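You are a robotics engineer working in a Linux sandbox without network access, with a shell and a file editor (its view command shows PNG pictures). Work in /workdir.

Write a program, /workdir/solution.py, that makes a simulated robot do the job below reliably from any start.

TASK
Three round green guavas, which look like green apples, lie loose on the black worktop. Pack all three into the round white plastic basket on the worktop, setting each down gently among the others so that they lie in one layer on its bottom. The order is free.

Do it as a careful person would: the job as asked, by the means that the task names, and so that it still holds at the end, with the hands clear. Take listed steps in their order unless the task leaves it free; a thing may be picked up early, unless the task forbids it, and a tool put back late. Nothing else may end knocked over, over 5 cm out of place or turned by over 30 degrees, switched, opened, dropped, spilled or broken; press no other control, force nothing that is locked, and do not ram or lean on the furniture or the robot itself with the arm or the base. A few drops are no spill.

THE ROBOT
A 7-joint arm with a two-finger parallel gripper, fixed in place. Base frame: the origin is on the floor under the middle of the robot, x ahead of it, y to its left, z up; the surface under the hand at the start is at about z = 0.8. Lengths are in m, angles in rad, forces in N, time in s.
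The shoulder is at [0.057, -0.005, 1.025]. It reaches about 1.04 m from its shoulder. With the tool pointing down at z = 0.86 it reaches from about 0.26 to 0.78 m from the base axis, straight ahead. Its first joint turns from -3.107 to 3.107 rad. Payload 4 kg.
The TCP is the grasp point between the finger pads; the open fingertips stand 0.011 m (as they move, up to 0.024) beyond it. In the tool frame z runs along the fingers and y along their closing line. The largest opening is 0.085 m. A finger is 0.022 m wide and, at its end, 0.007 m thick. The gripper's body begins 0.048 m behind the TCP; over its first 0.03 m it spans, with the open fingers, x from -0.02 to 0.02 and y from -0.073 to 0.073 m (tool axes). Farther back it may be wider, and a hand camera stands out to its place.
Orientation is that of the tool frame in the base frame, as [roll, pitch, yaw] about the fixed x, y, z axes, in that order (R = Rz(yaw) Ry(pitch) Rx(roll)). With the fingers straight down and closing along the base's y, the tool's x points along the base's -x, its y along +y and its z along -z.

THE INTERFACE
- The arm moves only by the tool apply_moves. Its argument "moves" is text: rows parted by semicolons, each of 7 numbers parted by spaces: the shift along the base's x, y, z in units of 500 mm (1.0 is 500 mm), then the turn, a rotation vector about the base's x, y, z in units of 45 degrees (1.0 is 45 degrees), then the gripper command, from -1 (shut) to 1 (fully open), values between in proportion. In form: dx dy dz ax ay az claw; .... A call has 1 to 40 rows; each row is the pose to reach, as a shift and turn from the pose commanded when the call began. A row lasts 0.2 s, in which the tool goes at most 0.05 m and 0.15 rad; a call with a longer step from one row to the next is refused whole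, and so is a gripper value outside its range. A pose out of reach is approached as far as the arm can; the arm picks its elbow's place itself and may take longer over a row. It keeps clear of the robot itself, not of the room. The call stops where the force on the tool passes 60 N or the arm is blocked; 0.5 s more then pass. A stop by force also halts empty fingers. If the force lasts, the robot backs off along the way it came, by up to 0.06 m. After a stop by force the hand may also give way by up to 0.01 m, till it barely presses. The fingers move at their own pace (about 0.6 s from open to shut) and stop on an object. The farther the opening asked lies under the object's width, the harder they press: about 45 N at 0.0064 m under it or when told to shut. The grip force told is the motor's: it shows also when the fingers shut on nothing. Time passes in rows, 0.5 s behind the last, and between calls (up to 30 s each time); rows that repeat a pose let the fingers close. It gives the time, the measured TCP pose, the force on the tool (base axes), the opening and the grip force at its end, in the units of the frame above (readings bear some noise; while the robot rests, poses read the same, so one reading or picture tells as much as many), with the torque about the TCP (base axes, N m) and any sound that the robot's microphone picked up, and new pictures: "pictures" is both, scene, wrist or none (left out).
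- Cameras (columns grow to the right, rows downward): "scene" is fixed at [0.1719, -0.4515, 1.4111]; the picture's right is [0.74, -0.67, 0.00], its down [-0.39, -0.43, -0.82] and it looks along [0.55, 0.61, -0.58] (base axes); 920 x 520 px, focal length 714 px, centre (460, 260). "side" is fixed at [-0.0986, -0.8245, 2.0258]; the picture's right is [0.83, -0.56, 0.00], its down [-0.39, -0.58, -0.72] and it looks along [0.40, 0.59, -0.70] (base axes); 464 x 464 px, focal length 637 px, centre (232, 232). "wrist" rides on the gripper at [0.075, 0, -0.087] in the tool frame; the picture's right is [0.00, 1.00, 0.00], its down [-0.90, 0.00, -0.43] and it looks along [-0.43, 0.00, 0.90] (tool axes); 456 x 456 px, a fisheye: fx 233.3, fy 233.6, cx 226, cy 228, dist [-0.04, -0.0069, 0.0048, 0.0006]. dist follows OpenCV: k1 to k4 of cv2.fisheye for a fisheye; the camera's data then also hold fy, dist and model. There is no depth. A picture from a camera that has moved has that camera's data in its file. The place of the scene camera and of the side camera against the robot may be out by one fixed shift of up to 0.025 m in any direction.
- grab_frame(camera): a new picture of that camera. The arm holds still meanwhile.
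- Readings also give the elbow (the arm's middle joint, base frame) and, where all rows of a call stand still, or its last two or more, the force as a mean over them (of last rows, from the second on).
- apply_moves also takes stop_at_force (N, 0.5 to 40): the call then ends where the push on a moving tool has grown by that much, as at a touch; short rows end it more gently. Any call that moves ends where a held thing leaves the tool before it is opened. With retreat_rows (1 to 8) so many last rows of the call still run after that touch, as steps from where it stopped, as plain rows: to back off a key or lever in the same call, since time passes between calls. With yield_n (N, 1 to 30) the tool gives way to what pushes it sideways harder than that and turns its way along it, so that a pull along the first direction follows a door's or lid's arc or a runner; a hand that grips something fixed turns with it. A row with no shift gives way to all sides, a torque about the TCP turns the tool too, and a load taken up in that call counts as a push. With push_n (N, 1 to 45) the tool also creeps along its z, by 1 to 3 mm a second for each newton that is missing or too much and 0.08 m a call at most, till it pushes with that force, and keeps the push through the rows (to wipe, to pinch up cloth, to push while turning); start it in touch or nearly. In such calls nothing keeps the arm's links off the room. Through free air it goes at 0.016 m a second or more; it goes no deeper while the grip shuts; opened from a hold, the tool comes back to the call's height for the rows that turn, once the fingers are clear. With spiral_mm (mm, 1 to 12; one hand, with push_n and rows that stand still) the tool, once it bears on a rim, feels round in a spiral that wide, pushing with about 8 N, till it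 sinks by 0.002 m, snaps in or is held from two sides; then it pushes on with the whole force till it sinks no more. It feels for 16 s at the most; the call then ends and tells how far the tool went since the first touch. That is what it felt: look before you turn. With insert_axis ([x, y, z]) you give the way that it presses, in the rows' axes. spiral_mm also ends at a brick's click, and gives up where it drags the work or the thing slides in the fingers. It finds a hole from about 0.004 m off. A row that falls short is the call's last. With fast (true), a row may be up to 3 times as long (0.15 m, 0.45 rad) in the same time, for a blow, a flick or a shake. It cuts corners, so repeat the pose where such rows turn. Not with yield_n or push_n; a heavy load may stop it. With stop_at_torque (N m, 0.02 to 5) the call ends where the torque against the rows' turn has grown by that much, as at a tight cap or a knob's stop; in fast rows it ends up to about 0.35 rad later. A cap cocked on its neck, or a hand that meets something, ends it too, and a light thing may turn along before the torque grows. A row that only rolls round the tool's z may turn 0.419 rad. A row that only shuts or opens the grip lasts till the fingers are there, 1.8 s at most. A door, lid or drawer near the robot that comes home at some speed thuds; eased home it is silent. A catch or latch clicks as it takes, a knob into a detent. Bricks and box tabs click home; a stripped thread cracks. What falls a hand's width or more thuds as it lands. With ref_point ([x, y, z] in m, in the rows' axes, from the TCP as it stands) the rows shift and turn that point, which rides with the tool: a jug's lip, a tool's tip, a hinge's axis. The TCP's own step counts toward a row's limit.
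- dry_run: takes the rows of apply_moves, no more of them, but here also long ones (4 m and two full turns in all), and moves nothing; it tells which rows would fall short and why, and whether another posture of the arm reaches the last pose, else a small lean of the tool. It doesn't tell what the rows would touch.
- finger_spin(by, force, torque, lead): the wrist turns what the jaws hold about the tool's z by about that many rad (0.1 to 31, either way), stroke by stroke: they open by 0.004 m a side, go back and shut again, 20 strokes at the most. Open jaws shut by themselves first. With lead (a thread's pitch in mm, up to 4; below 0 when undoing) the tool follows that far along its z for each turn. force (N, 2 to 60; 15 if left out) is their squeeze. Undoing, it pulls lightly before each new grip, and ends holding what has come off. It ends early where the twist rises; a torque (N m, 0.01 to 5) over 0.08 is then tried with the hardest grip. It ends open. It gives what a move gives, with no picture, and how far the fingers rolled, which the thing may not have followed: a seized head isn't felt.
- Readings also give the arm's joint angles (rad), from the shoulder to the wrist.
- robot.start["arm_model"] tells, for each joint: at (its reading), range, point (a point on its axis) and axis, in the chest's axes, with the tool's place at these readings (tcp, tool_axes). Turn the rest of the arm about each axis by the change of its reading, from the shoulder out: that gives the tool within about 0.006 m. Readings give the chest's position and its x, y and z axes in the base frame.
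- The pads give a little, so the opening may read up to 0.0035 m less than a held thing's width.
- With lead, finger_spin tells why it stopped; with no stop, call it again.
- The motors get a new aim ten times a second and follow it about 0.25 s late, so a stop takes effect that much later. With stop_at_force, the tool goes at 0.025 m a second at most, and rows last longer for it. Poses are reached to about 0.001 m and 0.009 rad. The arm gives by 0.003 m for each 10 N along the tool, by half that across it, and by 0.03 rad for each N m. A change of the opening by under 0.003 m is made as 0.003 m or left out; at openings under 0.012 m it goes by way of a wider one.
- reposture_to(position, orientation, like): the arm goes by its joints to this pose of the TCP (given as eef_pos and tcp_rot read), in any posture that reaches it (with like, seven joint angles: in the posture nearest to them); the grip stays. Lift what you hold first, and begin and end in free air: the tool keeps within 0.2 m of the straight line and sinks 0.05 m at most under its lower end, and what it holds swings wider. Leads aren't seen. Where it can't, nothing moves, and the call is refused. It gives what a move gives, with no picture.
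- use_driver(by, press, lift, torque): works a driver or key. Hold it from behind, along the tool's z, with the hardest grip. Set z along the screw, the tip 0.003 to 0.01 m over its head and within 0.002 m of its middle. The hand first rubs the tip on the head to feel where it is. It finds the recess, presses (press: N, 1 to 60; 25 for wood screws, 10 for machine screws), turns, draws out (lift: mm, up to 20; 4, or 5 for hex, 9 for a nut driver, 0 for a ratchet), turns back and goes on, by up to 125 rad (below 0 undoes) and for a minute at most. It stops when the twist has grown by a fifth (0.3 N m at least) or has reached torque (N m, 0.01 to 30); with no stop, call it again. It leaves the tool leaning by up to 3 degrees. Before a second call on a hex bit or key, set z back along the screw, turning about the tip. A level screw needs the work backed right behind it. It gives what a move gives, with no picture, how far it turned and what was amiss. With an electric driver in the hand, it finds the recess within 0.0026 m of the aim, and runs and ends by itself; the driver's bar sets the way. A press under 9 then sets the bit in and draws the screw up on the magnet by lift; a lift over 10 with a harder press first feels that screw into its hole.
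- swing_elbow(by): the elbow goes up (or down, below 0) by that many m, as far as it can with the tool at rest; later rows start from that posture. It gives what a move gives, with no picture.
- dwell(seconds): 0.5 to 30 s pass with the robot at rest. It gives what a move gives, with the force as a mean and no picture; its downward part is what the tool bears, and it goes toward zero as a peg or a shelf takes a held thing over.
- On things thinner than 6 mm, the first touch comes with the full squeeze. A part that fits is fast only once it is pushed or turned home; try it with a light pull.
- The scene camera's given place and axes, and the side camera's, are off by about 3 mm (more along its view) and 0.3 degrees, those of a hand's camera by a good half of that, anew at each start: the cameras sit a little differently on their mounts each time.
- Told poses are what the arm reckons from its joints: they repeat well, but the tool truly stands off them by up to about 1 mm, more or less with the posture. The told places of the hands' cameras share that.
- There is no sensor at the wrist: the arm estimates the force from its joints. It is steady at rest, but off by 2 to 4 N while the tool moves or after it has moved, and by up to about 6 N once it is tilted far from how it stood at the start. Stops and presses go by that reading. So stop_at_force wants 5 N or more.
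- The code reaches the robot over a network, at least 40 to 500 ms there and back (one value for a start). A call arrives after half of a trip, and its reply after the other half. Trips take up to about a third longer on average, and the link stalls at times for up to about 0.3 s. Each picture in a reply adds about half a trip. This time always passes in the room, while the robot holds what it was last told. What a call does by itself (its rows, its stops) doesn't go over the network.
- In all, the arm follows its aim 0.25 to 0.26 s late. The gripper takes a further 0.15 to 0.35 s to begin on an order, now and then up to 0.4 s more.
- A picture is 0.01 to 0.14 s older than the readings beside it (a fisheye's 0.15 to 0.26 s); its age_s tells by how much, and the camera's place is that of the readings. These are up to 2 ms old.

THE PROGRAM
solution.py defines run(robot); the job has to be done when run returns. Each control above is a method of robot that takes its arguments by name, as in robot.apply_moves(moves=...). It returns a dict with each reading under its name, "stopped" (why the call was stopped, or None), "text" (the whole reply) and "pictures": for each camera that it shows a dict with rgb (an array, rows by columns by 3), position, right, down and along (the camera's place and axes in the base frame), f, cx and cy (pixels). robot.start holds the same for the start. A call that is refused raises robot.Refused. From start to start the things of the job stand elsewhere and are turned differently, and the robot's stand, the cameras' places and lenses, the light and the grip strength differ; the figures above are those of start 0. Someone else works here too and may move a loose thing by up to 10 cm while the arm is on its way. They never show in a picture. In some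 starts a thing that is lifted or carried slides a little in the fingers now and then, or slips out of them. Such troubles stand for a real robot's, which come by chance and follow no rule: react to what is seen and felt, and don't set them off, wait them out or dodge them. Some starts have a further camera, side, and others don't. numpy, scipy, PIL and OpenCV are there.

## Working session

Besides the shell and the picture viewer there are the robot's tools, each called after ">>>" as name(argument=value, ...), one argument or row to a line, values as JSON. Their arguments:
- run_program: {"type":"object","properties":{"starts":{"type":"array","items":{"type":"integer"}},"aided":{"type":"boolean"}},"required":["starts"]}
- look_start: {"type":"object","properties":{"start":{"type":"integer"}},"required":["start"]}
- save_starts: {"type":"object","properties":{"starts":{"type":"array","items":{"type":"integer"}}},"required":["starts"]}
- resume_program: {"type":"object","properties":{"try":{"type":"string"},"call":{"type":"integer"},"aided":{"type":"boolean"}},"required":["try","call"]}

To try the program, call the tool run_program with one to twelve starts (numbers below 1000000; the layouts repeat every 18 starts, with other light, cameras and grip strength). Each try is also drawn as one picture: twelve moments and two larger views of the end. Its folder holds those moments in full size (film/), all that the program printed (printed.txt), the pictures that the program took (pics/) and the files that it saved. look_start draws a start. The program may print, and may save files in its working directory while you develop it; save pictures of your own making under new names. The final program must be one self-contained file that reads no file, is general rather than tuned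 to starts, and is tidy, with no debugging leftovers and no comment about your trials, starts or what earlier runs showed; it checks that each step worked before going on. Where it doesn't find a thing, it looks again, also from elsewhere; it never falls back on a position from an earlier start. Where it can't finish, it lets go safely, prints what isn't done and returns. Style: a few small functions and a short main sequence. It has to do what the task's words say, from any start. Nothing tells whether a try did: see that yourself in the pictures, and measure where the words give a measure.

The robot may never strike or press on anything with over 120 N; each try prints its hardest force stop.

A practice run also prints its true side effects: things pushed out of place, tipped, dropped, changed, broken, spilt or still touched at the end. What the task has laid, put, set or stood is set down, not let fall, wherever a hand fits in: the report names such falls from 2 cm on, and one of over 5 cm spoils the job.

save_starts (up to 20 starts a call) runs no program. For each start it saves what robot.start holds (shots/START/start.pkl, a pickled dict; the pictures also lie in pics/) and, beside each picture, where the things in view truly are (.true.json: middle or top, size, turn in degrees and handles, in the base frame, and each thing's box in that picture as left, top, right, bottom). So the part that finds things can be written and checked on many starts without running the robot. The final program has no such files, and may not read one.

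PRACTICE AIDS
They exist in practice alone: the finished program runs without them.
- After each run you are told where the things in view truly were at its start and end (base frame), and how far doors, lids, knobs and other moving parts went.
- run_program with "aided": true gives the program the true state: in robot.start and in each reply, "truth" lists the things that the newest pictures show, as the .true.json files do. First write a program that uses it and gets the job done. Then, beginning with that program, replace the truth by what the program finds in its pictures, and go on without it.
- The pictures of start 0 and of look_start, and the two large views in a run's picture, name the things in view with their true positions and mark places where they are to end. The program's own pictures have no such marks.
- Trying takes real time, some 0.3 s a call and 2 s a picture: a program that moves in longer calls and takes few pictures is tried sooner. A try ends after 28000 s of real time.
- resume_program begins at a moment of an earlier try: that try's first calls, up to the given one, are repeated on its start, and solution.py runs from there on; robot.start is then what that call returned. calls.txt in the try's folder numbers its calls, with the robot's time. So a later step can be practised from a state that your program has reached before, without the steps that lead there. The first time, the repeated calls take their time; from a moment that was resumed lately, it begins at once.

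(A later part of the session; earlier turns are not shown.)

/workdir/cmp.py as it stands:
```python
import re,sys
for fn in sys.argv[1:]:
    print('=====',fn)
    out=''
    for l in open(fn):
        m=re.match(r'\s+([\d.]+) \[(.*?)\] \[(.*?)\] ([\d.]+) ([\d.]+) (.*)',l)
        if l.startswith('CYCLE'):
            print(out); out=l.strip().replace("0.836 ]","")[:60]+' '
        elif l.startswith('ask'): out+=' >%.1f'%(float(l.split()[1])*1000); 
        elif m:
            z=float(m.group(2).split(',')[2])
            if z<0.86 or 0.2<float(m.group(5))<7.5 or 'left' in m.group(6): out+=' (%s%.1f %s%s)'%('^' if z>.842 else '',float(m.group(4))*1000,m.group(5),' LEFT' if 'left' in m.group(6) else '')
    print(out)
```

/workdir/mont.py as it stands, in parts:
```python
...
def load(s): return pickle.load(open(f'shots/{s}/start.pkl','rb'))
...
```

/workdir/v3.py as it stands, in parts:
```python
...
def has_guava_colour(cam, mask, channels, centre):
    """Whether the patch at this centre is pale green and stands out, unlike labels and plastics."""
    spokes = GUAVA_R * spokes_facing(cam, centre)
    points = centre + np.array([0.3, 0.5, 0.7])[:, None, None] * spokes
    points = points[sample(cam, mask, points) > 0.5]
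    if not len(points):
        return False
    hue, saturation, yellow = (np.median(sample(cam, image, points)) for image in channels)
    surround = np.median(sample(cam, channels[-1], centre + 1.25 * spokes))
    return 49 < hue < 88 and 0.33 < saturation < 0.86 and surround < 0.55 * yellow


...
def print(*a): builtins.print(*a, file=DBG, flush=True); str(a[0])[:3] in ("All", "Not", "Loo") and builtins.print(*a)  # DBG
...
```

```bash
cd /workdir && python - <<'EOF'
s=open('v3.py').read()
s=s.replace('''    return 49 < hue < 88 and 0.33 < saturation < 0.86 and surround < 0.55 * yellow
''','''    return 49 < hue < 100 - 30 * saturation and 0.33 < saturation < 0.86 and surround < 0.55 * yellow
''')
open('v3.py','w').write(s)
EOF
python t_fp.py 'runs/01[346]_*' | grep fp; cp v3.py solution.py
```

```text
013_start3 [np.int64(121), np.int64(121)] 4 fp[[0.27, 0.36]] lost[]
```

>>> run_program(
  starts=[12,1001,20502,33303,48704,512345,677776,90007],
)

```text
start 12: the program ran to its end; ended at 188 s after 114 calls; force stops 0; side effects: none; picture: runs/017_start12/film.png
truly, at the start (base frame, m): guava middle [0.56, -0.122, 0.835], turned 152.0 degrees; guava basket top [0.735, 0.106, 0.804], turned -135.0 degrees; guava middle [0.478, 0.091, 0.833], turned 81.0 degrees; guava middle [0.319, 0.234, 0.835], turned 39.0 degrees; second ring key middle [0.385, 0.308, 0.806], slid to -0.0 (shut 0.0, open 0.002); hob plus key middle [0.3, 0.393, 0.806], slid to -0.0 (shut 0.0, open 0.002); hob power key middle [0.258, 0.435, 0.806], slid to -0.0 (shut 0.0, open 0.002); plastic basket middle [0.735, 0.106, 0.83], turned -135.0 degrees; bag of dried onions middle [0.481, 0.159, 1.46], turned -135.0 degrees; hob minus key middle [0.216,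 0.477, 0.806], slid to -0.0 (shut 0.0, open 0.002); bag of greens middle [0.689, 0.38, 0.893]
truly, at the end (base frame, m): guava middle [0.757, 0.142, 0.839], turned 164.0 degrees; guava basket top [0.735, 0.106, 0.804], turned -135.0 degrees; guava middle [0.765, 0.068, 0.837], turned 87.0 degrees; guava middle [0.698, 0.096, 0.839], turned -24.0 degrees; plastic basket middle [0.735, 0.106, 0.83], turned -135.0 degrees; pepper jar lid middle [0.829, -0.083, 0.944], turned -100.0 degrees; sugar jar lid middle [0.877, 0.219, 0.944], turned -85.0 degrees; salt jar lid middle [0.902, 0.0, 0.944], turned -60.0 degrees; pepper jar middle [0.829, -0.083, 0.874], turned -100.0 degrees; sugar jar middle [0.877, 0.219, 0.874], turned -85.0 degrees; salt jar middle [0.902, 0.0, 0.874], turned -60.0 degrees; fish sauce bottle middle [0.947, 0.135, 0.934], turned -95.0 degrees; bag of greens middle [0.689, 0.38, 0.893]; fish sauce bottle cap middle [0.947, 0.135, 1.063], turned -95.0 degrees; fried shallots jar middle [0.868, 0.323, 0.88], turned -75.0 degrees; sealed still water bottle middle [0.983, 0.043, 0.935], turned -95.0 degrees
truly, parts that move: second ring key slides from 0 (shut) to 2 (open) mm: -0 at the start, -0 to -0 on the way, -0 at the end; hob plus key slides from 0 (shut) to 2 (open) mm: -0 at the start, -0 to -0 on the way, -0 at the end; hob power key slides from 0 (shut) to 2 (open) mm: -0 at the start, -0 to -0 on the way, -0 at the end; hob minus key slides from 0 (shut) to 2 (open) mm: -0 at the start, -0 to -0 on the way, -0 at the end; flask carrying handle turns from -130 (shut) to 0 (open) degrees: 0 at the start, 0 to 0 on the way, 0 at the end; first ring key slides from 0 (shut) to 2 (open) mm: -0 at the start, -0 to -0 on the way, -0 at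 the end; kettle switch turns from 0 (shut) to 14 (open) degrees: 0 at the start, 0 to 0 on the way, 0 at the end
All three guavas lie on the basket's bottom.

start 1001: the program ran to its end; ended at 177 s after 116 calls; force stops 0; side effects: none; picture: runs/017_start1001/film.png
truly, at the start (base frame, m): guava middle [0.449, -0.195, 0.835], turned 45.0 degrees; guava basket top [0.735, 0.106, 0.804], turned -135.0 degrees; guava middle [0.515, 0.015, 0.833], turned -14.0 degrees; guava middle [0.33, 0.212, 0.835], turned -133.0 degrees; bag of dried onions middle [0.481, 0.159, 1.46], turned -135.0 degrees; flask carrying handle middle [0.721, -0.311, 1.027], turned to 0.0 degrees (shut -130.0, open 0.0); plastic basket middle [0.735, 0.106, 0.83], turned -135.0 degrees; pepper jar lid middle [0.829, -0.083, 0.944], turned -100.0 degrees; plastic bowl middle [0.707, -0.212, 0.827], turned -135.0 degrees; second ring key middle [0.385, 0.308, 0.806], slid to -0.0 (shut 0.0, open 0.002); pepper jar middle [0.829, -0.083, 0.874], turned -100.0 degrees
truly, at the end (base frame, m): guava middle [0.766, 0.08, 0.839], turned -13.0 degrees; guava basket top [0.735, 0.106, 0.804], turned -135.0 degrees; guava middle [0.749, 0.159, 0.837], turned 2.0 degrees; guava middle [0.697, 0.113, 0.839], turned -153.0 degrees; plastic basket middle [0.735, 0.106, 0.83], turned -135.0 degrees; pepper jar lid middle [0.829, -0.083, 0.944], turned -100.0 degrees; sugar jar lid middle [0.877, 0.219, 0.944], turned -85.0 degrees; salt jar lid middle [0.902, 0.0, 0.944], turned -60.0 degrees; pepper jar middle [0.829, -0.083, 0.874], turned -100.0 degrees; sugar jar middle [0.877, 0.219, 0.874], turned -85.0 degrees; salt jar middle [0.902, 0.0, 0.874], turned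 -60.0 degrees; fish sauce bottle middle [0.947, 0.135, 0.934], turned -95.0 degrees; bag of greens middle [0.689, 0.38, 0.893]; fish sauce bottle cap middle [0.947, 0.135, 1.063], turned -95.0 degrees; fried shallots jar middle [0.868, 0.323, 0.88], turned -75.0 degrees; sealed still water bottle middle [0.983, 0.043, 0.935], turned -95.0 degrees
truly, parts that move: flask carrying handle turns from -130 (shut) to 0 (open) degrees: 0 at the start, 0 to 0 on the way, 0 at the end; second ring key slides from 0 (shut) to 2 (open) mm: -0 at the start, -0 to -0 on the way, -0 at the end; hob plus key slides from 0 (shut) to 2 (open) mm: -0 at the start, -0 to -0 on the way, -0 at the end; hob power key slides from 0 (shut) to 2 (open) mm: -0 at the start, -0 to -0 on the way, -0 at the end; hob minus key slides from 0 (shut) to 2 (open) mm: -0 at the start, -0 to -0 on the way, -0 at the end; first ring key slides from 0 (shut) to 2 (open) mm: -0 at the start, -0 to -0 on the way, -0 at the end
All three guavas lie on the basket's bottom.

start 20502: the program ran to its end; ended at 159 s after 108 calls; force stops 0; side effects: guava broken; picture: runs/017_start20502/film.png
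truly, at the start (base frame, m): guava middle [0.663, -0.178, 0.835], turned -71.0 degrees; guava basket top [0.841, 0.071, 0.804], turned -135.0 degrees; guava middle [0.632, -0.006, 0.833], turned -124.0 degrees; guava middle [0.464, 0.199, 0.835], turned -84.0 degrees; plastic bowl middle [0.813, -0.247, 0.827], turned -135.0 degrees; flask carrying handle middle [0.827, -0.346, 1.027], turned to 0.0 degrees (shut -130.0, open 0.0); plastic basket middle [0.841, 0.071, 0.83], turned -135.0 degrees; pepper jar lid middle [0.936, -0.118, 0.944], turned -100.0 degrees; bag of dried onions middle [0.587, 0.124, 1.46], turned -135.0 degrees; pepper jar middle [0.936, -0.118, 0.874], turned -100.0 degrees
truly, at the end (base frame, m): guava middle [0.83, 0.037, 0.834], turned 81.0 degrees; guava basket top [0.841, 0.071, 0.804], turned -135.0 degrees; guava middle [0.866, 0.113, 0.837], turned -172.0 degrees; guava middle [0.8, 0.099, 0.839], turned 174.0 degrees; plastic basket middle [0.841, 0.071, 0.83], turned -135.0 degrees; sugar jar lid middle [0.983, 0.184, 0.944], turned -85.0 degrees; pepper jar lid middle [0.936, -0.118, 0.944], turned -100.0 degrees; salt jar lid middle [1.008, -0.035, 0.944], turned -60.0 degrees; sugar jar middle [0.983, 0.184, 0.874], turned -85.0 degrees; pepper jar middle [0.936, -0.118, 0.874], turned -100.0 degrees; salt jar middle [1.008, -0.035, 0.874], turned -60.0 degrees; bag of greens middle [0.795, 0.345, 0.893]; fish sauce bottle middle [1.054, 0.099, 0.934], turned -95.0 degrees; fish sauce bottle cap middle [1.054, 0.099, 1.063], turned -95.0 degrees; fried shallots jar middle [0.974, 0.288, 0.88], turned -75.0 degrees; net of ginger middle [0.982, 0.297, 1.061], turned -45.0 degrees
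truly, parts that move: flask carrying handle turns from -130 (shut) to 0 (open) degrees: 0 at the start, 0 to 0 on the way, 0 at the end; hob plus key slides from 0 (shut) to 2 (open) mm: -0 at the start, -0 to -0 on the way, -0 at the end; second ring key slides from 0 (shut) to 2 (open) mm: -0 at the start, -0 to -0 on the way, -0 at the end; hob power key slides from 0 (shut) to 2 (open) mm: -0 at the start, -0 to -0 on the way, -0 at the end; hob minus key slides from 0 (shut) to 2 (open) mm: -0 at the start, -0 to -0 on the way, -0 at the end; first ring key slides from 0 (shut) to 2 (open) mm: -0 at the start, -0 to -0 on the way, -0 at the end; kettle switch turns from 0 (shut) to 14 (open) degrees: 0 at the start, 0 to 0 on the way, 0 at the end
All three guavas lie on the basket's bottom.

start 33303: the program ran to its end; ended at 187 s after 114 calls; force stops 0; side effects: none; picture: runs/017_start33303/film.png
truly, at the start (base frame, m): guava middle [0.561, -0.162, 0.835], turned -93.0 degrees; guava basket top [0.771, 0.071, 0.804], turned -135.0 degrees; guava middle [0.526, 0.023, 0.833], turned -110.0 degrees; guava middle [0.28, 0.318, 0.835], turned -148.0 degrees; second ring key middle [0.421, 0.272, 0.806], slid to -0.0 (shut 0.0, open 0.002); hob plus key middle [0.336, 0.357, 0.806], slid to -0.0 (shut 0.0, open 0.002); hob power key middle [0.293, 0.4, 0.806], slid to -0.0 (shut 0.0, open 0.002); hob minus key middle [0.251, 0.442, 0.806], slid to -0.0 (shut 0.0, open 0.002); bag of greens middle [0.724, 0.345, 0.893]; kettle switch middle [0.32, 0.638, 0.844], turned to 0.0 degrees (shut 0.0, open 14.0); first ring key middle [0.166, 0.527, 0.806], slid to -0.0 (shut 0.0, open 0.002); bag of dried onions middle [0.516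, 0.124, 1.46], turned -135.0 degrees; plastic basket middle [0.771, 0.071, 0.83], turned -135.0 degrees
truly, at the end (base frame, m): guava middle [0.805, 0.108, 0.839], turned -121.0 degrees; guava basket top [0.771, 0.071, 0.804], turned -135.0 degrees; guava middle [0.789, 0.023, 0.837], turned -73.0 degrees; guava middle [0.732, 0.084, 0.839], turned -161.0 degrees; plastic basket middle [0.771, 0.071, 0.83], turned -135.0 degrees; sugar jar lid middle [0.912, 0.184, 0.944], turned -85.0 degrees; pepper jar lid middle [0.865, -0.118, 0.944], turned -100.0 degrees; salt jar lid middle [0.938, -0.035, 0.944], turned -60.0 degrees; sugar jar middle [0.912, 0.184, 0.874], turned -85.0 degrees; pepper jar middle [0.865, -0.118, 0.874], turned -100.0 degrees; salt jar middle [0.938, -0.035, 0.874], turned -60.0 degrees; fish sauce bottle middle [0.983, 0.099, 0.934], turned -95.0 degrees; bag of greens middle [0.724, 0.345, 0.893]; fish sauce bottle cap middle [0.983, 0.099, 1.063], turned -95.0 degrees; fried shallots jar middle [0.903, 0.288, 0.88], turned -75.0 degrees; sealed still water bottle middle [1.018, 0.007, 0.935], turned -95.0 degrees
truly, parts that move: second ring key slides from 0 (shut) to 2 (open) mm: -0 at the start, -0 to -0 on the way, -0 at the end; hob plus key slides from 0 (shut) to 2 (open) mm: -0 at the start, -0 to -0 on the way, -0 at the end; hob power key slides from 0 (shut) to 2 (open) mm: -0 at the start, -0 to -0 on the way, -0 at the end; hob minus key slides from 0 (shut) to 2 (open) mm: -0 at the start, -0 to -0 on the way, -0 at the end; kettle switch turns from 0 (shut) to 14 (open) degrees: 0 at the start, 0 to 0 on the way, 0 at the end; first ring key slides from 0 (shut) to 2 (open) mm: -0 at the start, -0 to -0 on the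 way, -0 at the end
All three guavas lie on the basket's bottom.

start 48704: the program ran to its end; ended at 174 s after 114 calls; force stops 0; side effects: none; picture: runs/017_start48704/film.png
truly, at the start (base frame, m): guava middle [0.629, -0.23, 0.835], turned -151.0 degrees; guava basket top [0.806, 0.036, 0.804], turned -135.0 degrees; guava middle [0.566, -0.012, 0.833], turned -176.0 degrees; guava middle [0.428, 0.148, 0.835], turned -37.0 degrees
truly, at the end (base frame, m): guava middle [0.842, 0.072, 0.839], turned -112.0 degrees; guava basket top [0.806, 0.036, 0.804], turned -135.0 degrees; guava middle [0.825, -0.013, 0.837], turned -84.0 degrees; guava middle [0.768, 0.049, 0.839], turned 26.0 degrees; plastic basket middle [0.806, 0.036, 0.83], turned -135.0 degrees; sugar jar lid middle [0.947, 0.149, 0.944], turned -85.0 degrees; pepper jar lid middle [0.9, -0.153, 0.944], turned -100.0 degrees; salt jar lid middle [0.973, -0.071, 0.944], turned -60.0 degrees; sugar jar middle [0.947, 0.149, 0.874], turned -85.0 degrees; pepper jar middle [0.9, -0.153, 0.874], turned -100.0 degrees; salt jar middle [0.973, -0.071, 0.874], turned -60.0 degrees; fish sauce bottle middle [1.018, 0.064, 0.934], turned -95.0 degrees; bag of greens middle [0.759, 0.31, 0.893]; fish sauce bottle cap middle [1.018, 0.064, 1.063], turned -95.0 degrees; fried shallots jar middle [0.938, 0.253, 0.88], turned -75.0 degrees; net of ginger middle [0.946, 0.261, 1.061], turned -45.0 degrees
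truly, parts that move: hob plus key slides from 0 (shut) to 2 (open) mm: -0 at the start, -0 to -0 on the way, -0 at the end; hob power key slides from 0 (shut) to 2 (open) mm: -0 at the start, -0 to -0 on the way, -0 at the end; flask carrying handle turns from -130 (shut) to 0 (open) degrees: 0 at the start, 0 to 0 on the way, 0 at the end; second ring key slides from 0 (shut) to 2 (open) mm: -0 at the start, -0 to -0 on the way, -0 at the end; hob minus key slides from 0 (shut) to 2 (open) mm: -0 at the start, -0 to -0 on the way, -0 at the end; kettle switch turns from 0 (shut) to 14 (open) degrees: 0 at the start, 0 to 0 on the way, 0 at the end; first ring key slides from 0 (shut) to 2 (open) mm: -0 at the start, -0 to -0 on the way, -0 at the end
All three guavas lie on the basket's bottom.

start 512345: the program ran to its end; ended at 207 s after 116 calls; force stops 0; side effects: none; picture: runs/017_start512345/film.png
truly, at the start (base frame, m): guava middle [0.449, -0.195, 0.835], turned 45.0 degrees; guava basket top [0.735, 0.106, 0.804], turned -135.0 degrees; guava middle [0.515, 0.015, 0.833], turned -14.0 degrees; guava middle [0.33, 0.212, 0.835], turned -133.0 degrees; plastic basket middle [0.735, 0.106, 0.83], turned -135.0 degrees; bag of dried onions middle [0.481, 0.159, 1.46], turned -135.0 degrees; pepper jar lid middle [0.829, -0.083, 0.944], turned -100.0 degrees; pepper jar middle [0.829, -0.083, 0.874], turned -100.0 degrees; plastic bowl middle [0.707, -0.212, 0.827], turned -135.0 degrees; second ring key middle [0.385, 0.308, 0.806], slid to -0.0 (shut 0.0, open 0.002); flask carrying handle middle [0.721, -0.311, 1.027], turned to 0.0 degrees (shut -130.0, open 0.0); salt jar lid middle [0.902, 0.0, 0.944], turned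 -60.0 degrees; bag of greens middle [0.689, 0.38, 0.893]; sugar jar lid middle [0.877, 0.219, 0.944], turned -85.0 degrees; salt jar middle [0.902, 0.0, 0.874], turned -60.0 degrees
truly, at the end (base frame, m): guava middle [0.77, 0.075, 0.839], turned -20.0 degrees; guava middle [0.751, 0.154, 0.837], turned -3.0 degrees; guava middle [0.702, 0.106, 0.839], turned -150.0 degrees; plastic basket middle [0.735, 0.106, 0.83], turned -135.0 degrees; pepper jar lid middle [0.829, -0.083, 0.944], turned -100.0 degrees; sugar jar lid middle [0.877, 0.219, 0.944], turned -85.0 degrees; salt jar lid middle [0.902, 0.0, 0.944], turned -60.0 degrees; pepper jar middle [0.829, -0.083, 0.874], turned -100.0 degrees; sugar jar middle [0.877, 0.219, 0.874], turned -85.0 degrees; salt jar middle [0.902, 0.0, 0.874], turned -60.0 degrees; fish sauce bottle middle [0.947, 0.135, 0.934], turned -95.0 degrees; bag of greens middle [0.689, 0.38, 0.893]; fish sauce bottle cap middle [0.947, 0.135, 1.063], turned -95.0 degrees; fried shallots jar middle [0.868, 0.323, 0.88], turned -75.0 degrees; sealed still water bottle middle [0.983, 0.043, 0.935], turned -95.0 degrees; plastic bowl middle [0.707, -0.212, 0.827], turned -135.0 degrees
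truly, parts that move: second ring key slides from 0 (shut) to 2 (open) mm: -0 at the start, -0 to -0 on the way, -0 at the end; flask carrying handle turns from -130 (shut) to 0 (open) degrees: 0 at the start, 0 to 0 on the way, 0 at the end; hob plus key slides from 0 (shut) to 2 (open) mm: -0 at the start, -0 to -0 on the way, -0 at the end; hob power key slides from 0 (shut) to 2 (open) mm: -0 at the start, -0 to -0 on the way, -0 at the end; hob minus key slides from 0 (shut) to 2 (open) mm: -0 at the start, -0 to -0 on the way, -0 at the end; first ring key slides from 0 (shut) to 2 (open) mm: -0 at the start, -0 to -0 on the way, -0 at the end
All three guavas lie on the basket's bottom.

start 677776: the program ran to its end; ended at 157 s after 108 calls; force stops 0; side effects: none; picture: runs/017_start677776/film.png
truly, at the start (base frame, m): guava middle [0.526, -0.194, 0.835], turned -139.0 degrees; guava basket top [0.735, 0.035, 0.804], turned -135.0 degrees; guava middle [0.439, 0.06, 0.833], turned -141.0 degrees; guava middle [0.287, 0.181, 0.835], turned 100.0 degrees; second ring key middle [0.385, 0.237, 0.806], slid to -0.0 (shut 0.0, open 0.002); hob plus key middle [0.3, 0.322, 0.806], slid to -0.0 (shut 0.0, open 0.002); hob power key middle [0.258, 0.364, 0.806], slid to -0.0 (shut 0.0, open 0.002); hob minus key middle [0.216, 0.407, 0.806], slid to -0.0 (shut 0.0, open 0.002); bag of greens middle [0.689, 0.31, 0.893]; bag of dried onions middle [0.481, 0.088, 1.46], turned -135.0 degrees; plastic basket middle [0.735, 0.035, 0.83], turned -135.0 degrees
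truly, at the end (base frame, m): guava middle [0.77, 0.069, 0.839], turned -117.0 degrees; guava basket top [0.735, 0.036, 0.804], turned -135.0 degrees; guava middle [0.752, -0.011, 0.837], turned -79.0 degrees; guava middle [0.698, 0.047, 0.839], turned 25.0 degrees; plastic basket middle [0.735, 0.036, 0.83], turned -135.0 degrees; sugar jar lid middle [0.877, 0.149, 0.944], turned -85.0 degrees; pepper jar lid middle [0.829, -0.153, 0.944], turned -100.0 degrees; salt jar lid middle [0.902, -0.071, 0.944], turned -60.0 degrees; sugar jar middle [0.877, 0.149, 0.874], turned -85.0 degrees; pepper jar middle [0.829, -0.153, 0.874], turned -100.0 degrees; salt jar middle [0.902, -0.071, 0.874], turned -60.0 degrees; bag of greens middle [0.689, 0.31, 0.893]; fish sauce bottle middle [0.948, 0.064, 0.934], turned -95.0 degrees; fish sauce bottle cap middle [0.948, 0.064, 1.063], turned -95.0 degrees; fried shallots jar middle [0.868, 0.253, 0.88], turned -75.0 degrees; net of ginger middle [0.876, 0.261, 1.061], turned -45.0 degrees
truly, parts that move: second ring key slides from 0 (shut) to 2 (open) mm: -0 at the start, -0 to -0 on the way, -0 at the end; hob plus key slides from 0 (shut) to 2 (open) mm: -0 at the start, -0 to -0 on the way, -0 at the end; hob power key slides from 0 (shut) to 2 (open) mm: -0 at the start, -0 to -0 on the way, -0 at the end; hob minus key slides from 0 (shut) to 2 (open) mm: -0 at the start, -0 to -0 on the way, -0 at the end; first ring key slides from 0 (shut) to 2 (open) mm: -0 at the start, -0 to -0 on the way, -0 at the end; flask carrying handle turns from -130 (shut) to 0 (open) degrees: 0 at the start, 0 to 0 on the way, 0 at the end; kettle switch turns from 0 (shut) to 14 (open) degrees: 0 at the start, 0 to 0 on the way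, 0 at the end
All three guavas lie on the basket's bottom.

start 90007: the program ran to its end; ended at 157 s after 108 calls; force stops 0; side effects: none; picture: runs/017_start90007/film.png
truly, at the start (base frame, m): guava middle [0.582, -0.09, 0.835], turned 142.0 degrees; guava basket top [0.735, 0.035, 0.804], turned -135.0 degrees; guava middle [0.523, -0.178, 0.833], turned 70.0 degrees; guava middle [0.308, 0.168, 0.835], turned -98.0 degrees; flask carrying handle middle [0.721, -0.381, 1.027], turned to 0.0 degrees (shut -130.0, open 0.0); tap spout middle [0.505, -0.694, 1.049], turned to -50.0 degrees (shut -50.0, open 55.0); plastic bowl middle [0.707, -0.283, 0.827], turned -135.0 degrees
truly, at the end (base frame, m): guava middle [0.762, 0.003, 0.839], turned -168.0 degrees; guava basket top [0.735, 0.036, 0.804], turned -135.0 degrees; guava middle [0.743, 0.094, 0.837], turned -4.0 degrees; guava middle [0.699, 0.041, 0.839], turned -155.0 degrees; plastic basket middle [0.735, 0.036, 0.83], turned -135.0 degrees; sugar jar lid middle [0.877, 0.149, 0.944], turned -85.0 degrees; pepper jar lid middle [0.829, -0.153, 0.944], turned -100.0 degrees; sugar jar middle [0.877, 0.149, 0.874], turned -85.0 degrees; salt jar lid middle [0.902, -0.071, 0.944], turned -60.0 degrees; pepper jar middle [0.829, -0.153, 0.874], turned -100.0 degrees; salt jar middle [0.902, -0.071, 0.874], turned -60.0 degrees; bag of greens middle [0.689, 0.31, 0.893]; fish sauce bottle middle [0.948, 0.064, 0.934], turned -95.0 degrees; fried shallots jar middle [0.868, 0.253, 0.88], turned -75.0 degrees; sealed still water bottle middle [0.983, -0.028, 0.935], turned -95.0 degrees; plastic bowl middle [0.707, -0.283, 0.827], turned -135.0 degrees
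truly, parts that move: flask carrying handle turns from -130 (shut) to 0 (open) degrees: 0 at the start, 0 to 0 on the way, 0 at the end; tap spout turns from -50 (shut) to 55 (open) degrees: -50 at the start, -50 to -50 on the way, -50 at the end; tap lever turns from 0 (shut) to 50 (open) degrees: 0 at the start, 0 to 0 on the way, 0 at the end; second ring key slides from 0 (shut) to 2 (open) mm: -0 at the start, -0 to -0 on the way, -0 at the end; hob plus key slides from 0 (shut) to 2 (open) mm: -0 at the start, -0 to -0 on the way, -0 at the end; hob power key slides from 0 (shut) to 2 (open) mm: -0 at the start, -0 to -0 on the way, -0 at the end; first ring key slides from 0 (shut) to 2 (open) mm: -0 at the start, -0 to -0 on the way, -0 at the end; hob minus key slides from 0 (shut) to 2 (open) mm: -0 at the start, -0 to -0 on the way, -0 at the end
All three guavas lie on the basket's bottom.
```

```bash
cd /workdir && python cmp.py runs/017_start*/dbg.txt; cut -c1-170 runs/017_start20502/dbg.txt | grep -v '^  basket' | awk '/CYCLE/{p=1} /INSIDE/{p=0} p' | head -90
```

```text
===== runs/017_start1001/dbg.txt

CYCLE [0.5162 0.0162 0.834 ] w 67.3 dir 37  (85.2 0.0) >55.8 (59.6 16.6) (^59.2 16.1) (59.2 14.9) >85.0 (85.2 0.3)
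CYCLE [ 0.4494 -0.1948  0.834 ] w 74.0 dir 113  (85.2 0.0) >62.5 (65.6 11.3) (^65.6 11.4) (^65.6 10.5) (^65.6 10.8) (^65.6 10.4) >85.0 (^85.2 0.0)
CYCLE [0.3303 0.2159 0.834 ] w 73.5 dir 113  (85.2 0.1) >62.0 (65.6 13.7) (^65.6 13.7) (^65.2 13.5) >85.0 (^85.2 0.1)
===== runs/017_start12/dbg.txt

CYCLE [0.4783 0.0916 0.834 ] w 67.9 dir 132  (85.0 0.1) >56.4 (60.5 15.3) (^60.5 15.1) (^60.5 15.0) >85.0 (^85.0 0.0)
CYCLE [ 0.5612 -0.1218  0.834 ] w 73.7 dir 41  (85.0 0.0) >62.2 (65.5 12.3) (^65.5 11.9) (^65.5 12.0) >85.0 (^85.0 0.3)
CYCLE [0.3171 0.2336 0.834 ] w 73.8 dir 162  (85.0 0.0) >62.3 (66.7 16.3) (^66.3 14.5) (^66.3 14.6) >85.0 (^85.0 0.0)
===== runs/017_start20502/dbg.txt

CYCLE [ 0.6274 -0.0038  0.834 ] w 68.2 dir 109  (85.1 0.1) >56.7 (58.9 11.4) (^58.4 9.9) (58.4 9.5) >85.0 (84.8 0.0)
CYCLE [ 0.6594 -0.1734  0.834 ] w 73.8 dir 173  (84.8 0.0) >62.3 (64.3 9.8) (^64.0 9.1) (64.0 8.9) >85.0 (85.1 0.3)
CYCLE [0.4596 0.1995 0.834 ] w 73.6 dir 166  (85.1 0.1) >62.1 (64.3 12.9) (^64.3 11.8) (^64.3 11.4) >85.0 (^84.8 0.0)
===== runs/017_start33303/dbg.txt

CYCLE [0.5248 0.0241 0.834 ] w 68.2 dir 117  (85.2 0.0) >56.7 (61.9 13.7) (^61.9 13.1) (61.7 14.4) >85.0 (85.2 0.0)
CYCLE [ 0.5608 -0.1591  0.834 ] w 74.2 dir 157  (85.2 0.0) >62.7 (66.0 10.9) (^66.0 9.7) (^66.0 10.0) >85.0 (^85.2 0.1)
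CYCLE [0.2804 0.3192 0.834 ] w 73.6 dir 100  (85.2 0.1) >62.1 (66.0 11.3) (^65.5 10.8) (^65.5 11.4) >85.0 (^85.2 0.0)
===== runs/017_start48704/dbg.txt

CYCLE [ 0.5679 -0.0114  0.834 ] w 67.8 dir 53  (85.1 0.1) >56.3 (60.2 17.4) (^60.5 12.0) (60.8 12.2) >85.0 (85.1 0.0)
CYCLE [ 0.6324 -0.2299  0.834 ] w 73.2 dir 98  (85.1 0.1) >61.7 (65.6 11.4) (^65.6 11.1) (^65.6 10.7) >85.0 (^85.1 0.5)
CYCLE [0.4286 0.1496 0.834 ] w 73.2 dir 32  (85.1 0.0) >61.7 (65.6 12.5) (^65.3 13.1) (^65.6 13.1) >85.0 (^85.1 0.1)
===== runs/017_start512345/dbg.txt

CYCLE [0.5152 0.0145 0.834 ] w 67.2 dir 36  (85.2 0.0) >55.7 (59.7 16.6) (^59.7 16.1) (59.7 14.7) >85.0 (85.2 1.2)
CYCLE [ 0.4483 -0.1953  0.834 ] w 73.4 dir 113  (84.8 0.1) >61.9 (65.6 11.8) (^65.3 11.0) (^65.3 10.9) >85.0 (^84.8 0.0) (^84.8 0.3)
CYCLE [0.3306 0.2134 0.834 ] w 73.4 dir 113  (84.8 0.0) >61.9 (66.0 14.0) (^66.0 13.2) (^65.6 12.5) (^65.6 12.5) (^65.6 12.7) >85.0 (^85.2 0.0)
===== runs/017_start677776/dbg.txt

CYCLE [0.4377 0.0599 0.834 ] w 67.7 dir 89  (85.3 0.0) >56.2 (60.8 13.0) (^60.1 13.0) (60.1 12.5) >85.0 (85.3 0.1)
CYCLE [ 0.5259 -0.1927  0.834 ] w 73.2 dir 107  (85.3 0.1) >61.7 (66.0 13.7) (^66.0 13.0) (^66.0 12.7) >85.0 (^85.3 0.1)
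CYCLE [0.287  0.1787 0.834 ] w 73.6 dir 168  (85.3 0.0) >62.1 (65.7 11.1) (^65.7 10.6) (^65.7 11.6) >85.0 (^85.3 0.1)
===== runs/017_start90007/dbg.txt

CYCLE [ 0.5822 -0.0877  0.834 ] w 73.9 dir 85  (85.3 0.1) >62.4 (67.6 12.6) (^67.6 12.3) (^67.6 12.3) >85.0 (^85.3 0.5)
CYCLE [ 0.523  -0.1749  0.834 ] w 67.4 dir 119  (84.7 0.1) >55.9 (62.3 16.8) (^62.1 16.0) (^61.5 13.0) >85.0 (^85.3 0.6)
CYCLE [0.3052 0.1704 0.834 ] w 73.2 dir 149  (85.3 0.1) >61.7 (65.5 11.8) (^65.5 10.8) (^65.5 11.7) >85.0 (^85.3 0.1)
CYCLE [ 0.6274 -0.0038  0.834 ] w 68.2 dir 109
    38.6 [0.6277, -0.0039, 0.8987] [0.3, 0.2, 0.3] 0.0851 0.1  []
    42.6 [0.627, -0.0037, 0.8337] [0.1, -1.6, 0.3] 0.0851 0.1  []
ask 0.05665922665901689
    45.0 [0.627, -0.0034, 0.8351] [0.7, -0.1, 3.1] 0.0589 11.4  []
    46.1 [0.6271, -0.0041, 0.8461] [0.3, -0.1, -2.1] 0.0584 9.9  []
    48.1 [0.6541, 0.0058, 0.9253] [-1.5, -0.3, -1.6] 0.0584 10.3  []
    49.8 [0.7076, 0.0605, 0.9554] [-0.3, 0.1, -2.4] 0.0584 10.6  []
  slot [ 0.0196  0.0427 -0.02  ] point [ 0.0087  0.0411 -0.02  ] tilt 0.44 spin -40 room 0.0128 []
    52.6 [0.8462, 0.1143, 0.9243] [0.5, 0.4, -2.0] 0.0584 10.7  []
    54.0 [0.8465, 0.1138, 0.885] [-0.3, -0.8, -1.8] 0.0584 9.9  []
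    57.4 [0.8461, 0.1142, 0.8397] [-0.1, -0.2, -2.3] 0.0584 9.5 stopped in row 14: the force on the tool changed by as much  []
ask 0.085
    59.0 [0.8461, 0.1144, 0.8398] [-0.1, 0.0, 0.1] 0.0848 0.0  []
    60.5 [0.8257, 0.1116, 0.8855] [0.0, 0.2, 0.0] 0.0848 0.0  []
    61.9 [0.8251, 0.1115, 0.9254] [-0.8, 0.4, -1.3] 0.0848 0.0  []
    64.4 [0.7672, 0.0657, 0.9553] [0.9, 0.5, 0.6] 0.0848 0.1  []
CYCLE [ 0.6594 -0.1734  0.834 ] w 73.8 dir 173
    83.7 [0.6598, -0.1741, 0.8991] [-0.3, -0.2, -0.1] 0.0848 0.0  []
    87.8 [0.6596, -0.173, 0.8339] [0.9, -0.3, -0.1] 0.0848 0.0  []
ask 0.062296272323715554
    90.1 [0.6602, -0.1729, 0.8352] [0.2, -0.4, 2.9] 0.0643 9.8  []
    91.2 [0.6592, -0.1732, 0.8464] [-0.4, 0.1, -2.2] 0.064 9.1  []
    95.8 [0.7229, -0.0845, 0.9245] [-0.9, 0.6, -1.5] 0.064 9.1  []
    98.1 [0.7076, 0.0608, 0.9555] [1.2, -0.6, -2.2] 0.064 9.4  []
  slot [ 0.0251 -0.0397 -0.02  ] point [ 0.0141 -0.0402 -0.02  ] tilt 0.44 spin 40 room 0.0123 [array([ 0.0238,  0.0454, -0.024 ])]
    100.9 [0.851, 0.033, 0.9241] [-1.8, 0.1, -3.4] 0.0643 9.2  []
    102.3 [0.8508, 0.0323, 0.8851] [0.7, -0.2, -1.7] 0.0643 9.2  []
    105.8 [0.8512, 0.0325, 0.8383] [0.3, 0.6, -1.7] 0.064 8.9 stopped in row 15: the force on the tool changed by as much  []
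ask 0.085
    107.4 [0.8511, 0.0326, 0.8384] [-0.1, 1.3, -0.2] 0.0851 0.3  []
    108.9 [0.8296, 0.0318, 0.884] [-0.2, -0.4, -0.4] 0.0851 0.1  []
    110.3 [0.83, 0.032, 0.9245] [-0.2, 0.8, -0.7] 0.0851 0.1  []
    112.9 [0.7674, 0.0665, 0.9551] [0.6, -0.1, -1.3] 0.0851 0.0  []
CYCLE [0.4596 0.1995 0.834 ] w 73.6 dir 166
    131.9 [0.4592, 0.1995, 0.8991] [-0.4, -0.2, 0.1] 0.0851 0.1  []
    135.9 [0.4598, 0.1995, 0.8334] [-0.4, 0.0, 0.2] 0.0851 0.1  []
ask 0.06207010231385325
    138.2 [0.46, 0.1998, 0.8351] [-0.1, -0.8, 2.7] 0.0643 12.9  []
    139.3 [0.46, 0.1992, 0.8455] [0.1, -0.6, -2.3] 0.0643 11.8  []
    142.9 [0.6527, 0.1346, 0.9257] [1.2, 0.7, -3.1] 0.0643 11.9  []
    144.8 [0.7079, 0.0608, 0.9549] [-0.8, 0.8, -2.3] 0.0643 11.9  []
  slot [-0.038   0.0276 -0.02  ] point [-0.0455  0.0266 -0.02  ] tilt 0.30 spin -35 room 0.0034 [array([-0.0131, -0.0331, -0.024 ]), array([ 0.024 ,  0.0457, -0.024 ])]
    147.4 [0.7908, 0.0993, 0.9242] [0.2, 0.2, -2.4] 0.0643 11.9  []
    148.9 [0.7899, 0.0991, 0.885] [0.4, -0.5, -2.4] 0.0643 12.3  []
    151.9 [0.791, 0.0989, 0.8437] [-1.2, 0.1, -0.6] 0.0643 11.4 stopped in row 12: the force on the tool changed by as much  []
ask 0.085
    153.5 [0.791, 0.0989, 0.8438] [-1.4, 0.2, -0.7] 0.0848 0.0  []
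    155.0 [0.7759, 0.0967, 0.8917] [-0.2, 0.3, -0.5] 0.0848 0.1  []
    156.4 [0.776, 0.0972, 0.9252] [-0.2, -1.0, 0.0] 0.0848 0.0  []
    158.7 [0.7675, 0.0663, 0.9551] [0.8, -0.1, -1.0] 0.0848 0.1  []
```

```bash
cd /workdir && ls runs/017_start20502 runs/017_start20502/film; cat runs/017_start20502/printed.txt | head; sed -n 1,200p runs/017_start20502/calls.txt | cut -c1-150 | sed -n 28,60p
```

```text
runs/017_start20502:
calls.txt
dbg.txt
film
film.png
log.pkl
pics
printed.txt
solution.py

runs/017_start20502/film:
00_0s.png
01_13s.png
02_26s.png
03_43s.png
04_54s.png
05_68s.png
06_79s.png
07_96s.png
08_107s.png
09_132s.png
10_147s.png
11_159s.png
All three guavas lie on the basket's bottom.
28 42.6 s apply_moves
29 45.0 s apply_moves
30 46.1 s apply_moves
31 48.1 s apply_moves
32 49.8 s apply_moves
33 49.9 s grab_frame
34 52.6 s apply_moves
35 52.6 s grab_frame
36 54.0 s apply_moves
37 57.4 s apply_moves
38 59.0 s apply_moves
39 60.5 s apply_moves
40 61.9 s apply_moves
41 64.4 s apply_moves
42 64.5 s grab_frame
43 68.2 s apply_moves
44 68.2 s grab_frame
45 70.6 s apply_moves
46 70.7 s grab_frame
47 72.1 s apply_moves
48 72.1 s grab_frame
49 73.6 s apply_moves
50 73.6 s grab_frame
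51 75.0 s apply_moves
52 75.1 s grab_frame
53 76.5 s apply_moves
54 76.5 s grab_frame
55 78.0 s apply_moves
56 78.0 s grab_frame
57 79.4 s apply_moves
58 79.5 s grab_frame
59 83.7 s apply_moves
60 83.8 s grab_frame
```

View /workdir/runs/017_start20502/film.png

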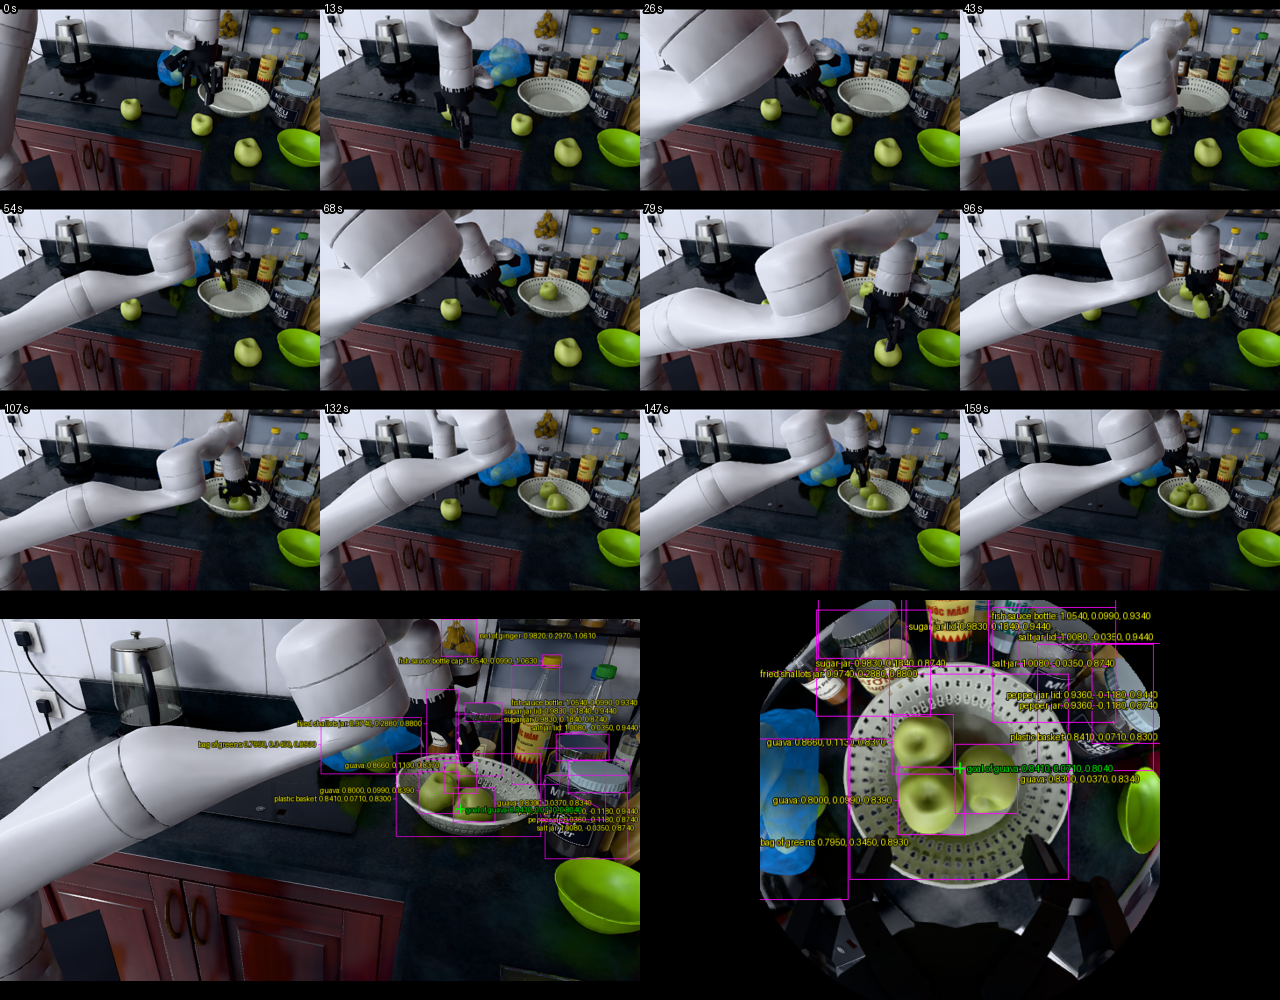

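```bash
cd /workdir && cat > t_m.py <<'EOF'
import pickle,sys,cv2,numpy as np
from PIL import Image
d=sys.argv[1]; L=pickle.load(open(f'runs/{d}/log.pkl','rb'))
print(len(L),[ (k,round(s['time']),s['width']) for k,(s,c) in enumerate(L)])
ims=[L[int(k)][1]['rgb'] for k in sys.argv[2:]]
ims=[cv2.resize(i,(456,456)) for i in ims]
while len(ims)%3: ims.append(ims[0]*0)
Image.fromarray(np.vstack([np.hstack(ims[i:i+3]) for i in range(0,len(ims),3)])).save('t.png')
EOF
python t_m.py 017_start20502 11 12 23 24 26 37; sed -n 60,75p runs/017_start20502/calls.txt; cat > solution.py <<'EOF'
def run(robot):
    s=robot.start; print(s['time'],s['width'],s['grasp_force'])
EOF
```

```text
38 [(0, 18, 0.0851), (1, 22, 0.0851), (2, 26, 0.0851), (3, 28, 0.0851), (4, 29, 0.0851), (5, 31, 0.0851), (6, 32, 0.0851), (7, 34, 0.0851), (8, 35, 0.0851), (9, 37, 0.0851), (10, 39, 0.0851), (11, 50, 0.0584), (12, 53, 0.0584), (13, 64, 0.0848), (14, 68, 0.0848), (15, 71, 0.0848), (16, 72, 0.0848), (17, 74, 0.0848), (18, 75, 0.0848), (19, 76, 0.0848), (20, 78, 0.0848), (21, 79, 0.0848), (22, 84, 0.0848), (23, 98, 0.064), (24, 101, 0.0643), (25, 113, 0.0851), (26, 117, 0.0851), (27, 120, 0.0851), (28, 122, 0.0851), (29, 123, 0.0851), (30, 124, 0.0851), (31, 126, 0.0851), (32, 127, 0.0851), (33, 129, 0.0851), (34, 132, 0.0851), (35, 145, 0.0643), (36, 147, 0.0643), (37, 159, 0.0848)]
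60 83.8 s grab_frame
61 87.8 s apply_moves
62 90.1 s apply_moves
63 91.2 s apply_moves
64 95.8 s apply_moves
65 98.1 s apply_moves
66 98.2 s grab_frame
67 100.9 s apply_moves
68 100.9 s grab_frame
69 102.3 s apply_moves
70 105.8 s apply_moves
71 107.4 s apply_moves
72 108.9 s apply_moves
73 110.3 s apply_moves
74 112.9 s apply_moves
75 112.9 s grab_frame
```

View /workdir/t.png

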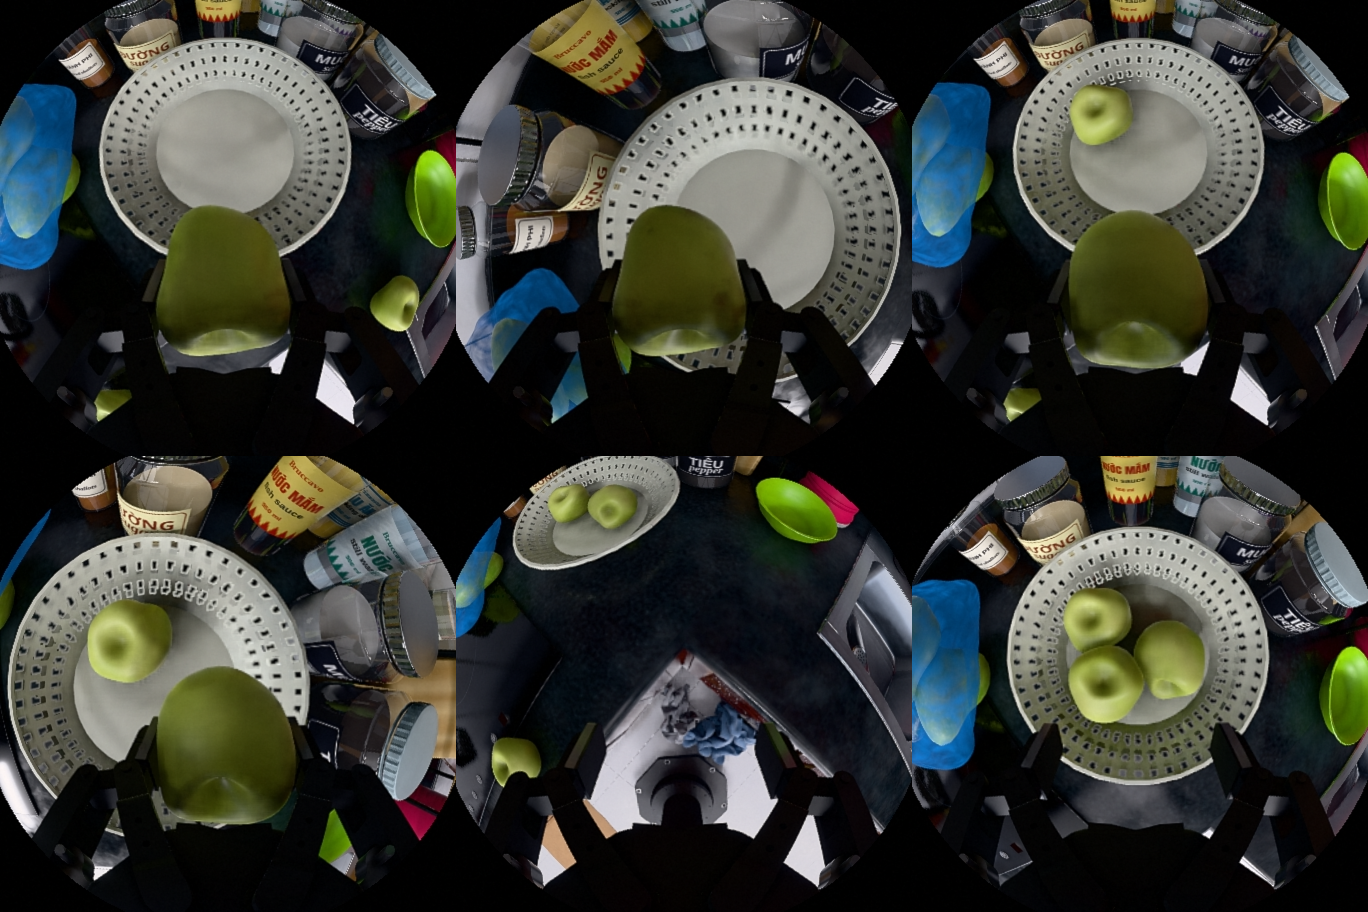

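>>> resume_program(
  try="runs/017_start20502",
  call=41,
  aided=true,
)

```text
start 20502: the program ran to its end; ended at 64 s after 0 calls; force stops 0; side effects: guava broken; picture: runs/018_start20502/film.png
truly, at the start (base frame, m): guava middle [0.663, -0.178, 0.835], turned -71.0 degrees; guava basket top [0.841, 0.071, 0.804], turned -135.0 degrees; guava middle [0.632, -0.006, 0.833], turned -124.0 degrees; guava middle [0.464, 0.199, 0.835], turned -84.0 degrees; plastic bowl middle [0.813, -0.247, 0.827], turned -135.0 degrees; flask carrying handle middle [0.827, -0.346, 1.027], turned to 0.0 degrees (shut -130.0, open 0.0); plastic basket middle [0.841, 0.071, 0.83], turned -135.0 degrees; pepper jar lid middle [0.936, -0.118, 0.944], turned -100.0 degrees; bag of dried onions middle [0.587, 0.124, 1.46], turned -135.0 degrees; pepper jar middle [0.936, -0.118, 0.874], turned -100.0 degrees
truly, at the end (base frame, m): guava middle [0.663, -0.178, 0.835], turned -71.0 degrees; guava basket top [0.841, 0.071, 0.804], turned -135.0 degrees; guava middle [0.865, 0.113, 0.837], turned -171.0 degrees; guava middle [0.464, 0.199, 0.835], turned -84.0 degrees; plastic basket middle [0.841, 0.071, 0.83], turned -135.0 degrees; sugar jar lid middle [0.983, 0.184, 0.944], turned -85.0 degrees; pepper jar lid middle [0.936, -0.118, 0.944], turned -100.0 degrees; salt jar lid middle [1.008, -0.035, 0.944], turned -60.0 degrees; sugar jar middle [0.983, 0.184, 0.874], turned -85.0 degrees; pepper jar middle [0.936, -0.118, 0.874], turned -100.0 degrees; salt jar middle [1.008, -0.035, 0.874], turned -60.0 degrees; bag of greens middle [0.795, 0.345, 0.893]; fish sauce bottle middle [1.054, 0.099, 0.934], turned -95.0 degrees; fish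 sauce bottle cap middle [1.054, 0.099, 1.063], turned -95.0 degrees; fried shallots jar middle [0.974, 0.288, 0.88], turned -75.0 degrees; net of ginger middle [0.982, 0.297, 1.061], turned -45.0 degrees
truly, parts that move: flask carrying handle turns from -130 (shut) to 0 (open) degrees: 0 at the start, 0 to 0 on the way, 0 at the end; hob plus key slides from 0 (shut) to 2 (open) mm: -0 at the start, -0 to -0 on the way, -0 at the end; hob power key slides from 0 (shut) to 2 (open) mm: -0 at the start, -0 to -0 on the way, -0 at the end
64.4 0.0848 0.0
```

>>> resume_program(
  try="runs/017_start20502",
  call=74,
  aided=true,
)

```text
start 20502: the program ran to its end; ended at 113 s after 0 calls; force stops 0; side effects: guava broken; picture: runs/019_start20502/film.png
truly, at the start (base frame, m): guava middle [0.663, -0.178, 0.835], turned -71.0 degrees; guava basket top [0.841, 0.071, 0.804], turned -135.0 degrees; guava middle [0.632, -0.006, 0.833], turned -124.0 degrees; guava middle [0.464, 0.199, 0.835], turned -84.0 degrees; plastic bowl middle [0.813, -0.247, 0.827], turned -135.0 degrees; flask carrying handle middle [0.827, -0.346, 1.027], turned to 0.0 degrees (shut -130.0, open 0.0); plastic basket middle [0.841, 0.071, 0.83], turned -135.0 degrees; pepper jar lid middle [0.936, -0.118, 0.944], turned -100.0 degrees; bag of dried onions middle [0.587, 0.124, 1.46], turned -135.0 degrees; pepper jar middle [0.936, -0.118, 0.874], turned -100.0 degrees
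truly, at the end (base frame, m): guava middle [0.829, 0.037, 0.834], turned 83.0 degrees; guava basket top [0.841, 0.071, 0.804], turned -135.0 degrees; guava middle [0.865, 0.113, 0.837], turned -171.0 degrees; guava middle [0.464, 0.199, 0.835], turned -84.0 degrees; plastic basket middle [0.841, 0.071, 0.83], turned -135.0 degrees; sugar jar lid middle [0.983, 0.184, 0.944], turned -85.0 degrees; pepper jar lid middle [0.936, -0.118, 0.944], turned -100.0 degrees; salt jar lid middle [1.008, -0.035, 0.944], turned -60.0 degrees; sugar jar middle [0.983, 0.184, 0.874], turned -85.0 degrees; pepper jar middle [0.936, -0.118, 0.874], turned -100.0 degrees; salt jar middle [1.008, -0.035, 0.874], turned -60.0 degrees; bag of greens middle [0.795, 0.345, 0.893]; fish sauce bottle middle [1.054, 0.099, 0.934], turned -95.0 degrees; fish sauce bottle cap middle [1.054, 0.099, 1.063], turned -95.0 degrees; fried shallots jar middle [0.974, 0.288, 0.88], turned -75.0 degrees; net of ginger middle [0.982, 0.297, 1.061], turned -45.0 degrees
truly, parts that move: flask carrying handle turns from -130 (shut) to 0 (open) degrees: 0 at the start, 0 to 0 on the way, 0 at the end
112.9 0.0851 0.0
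```

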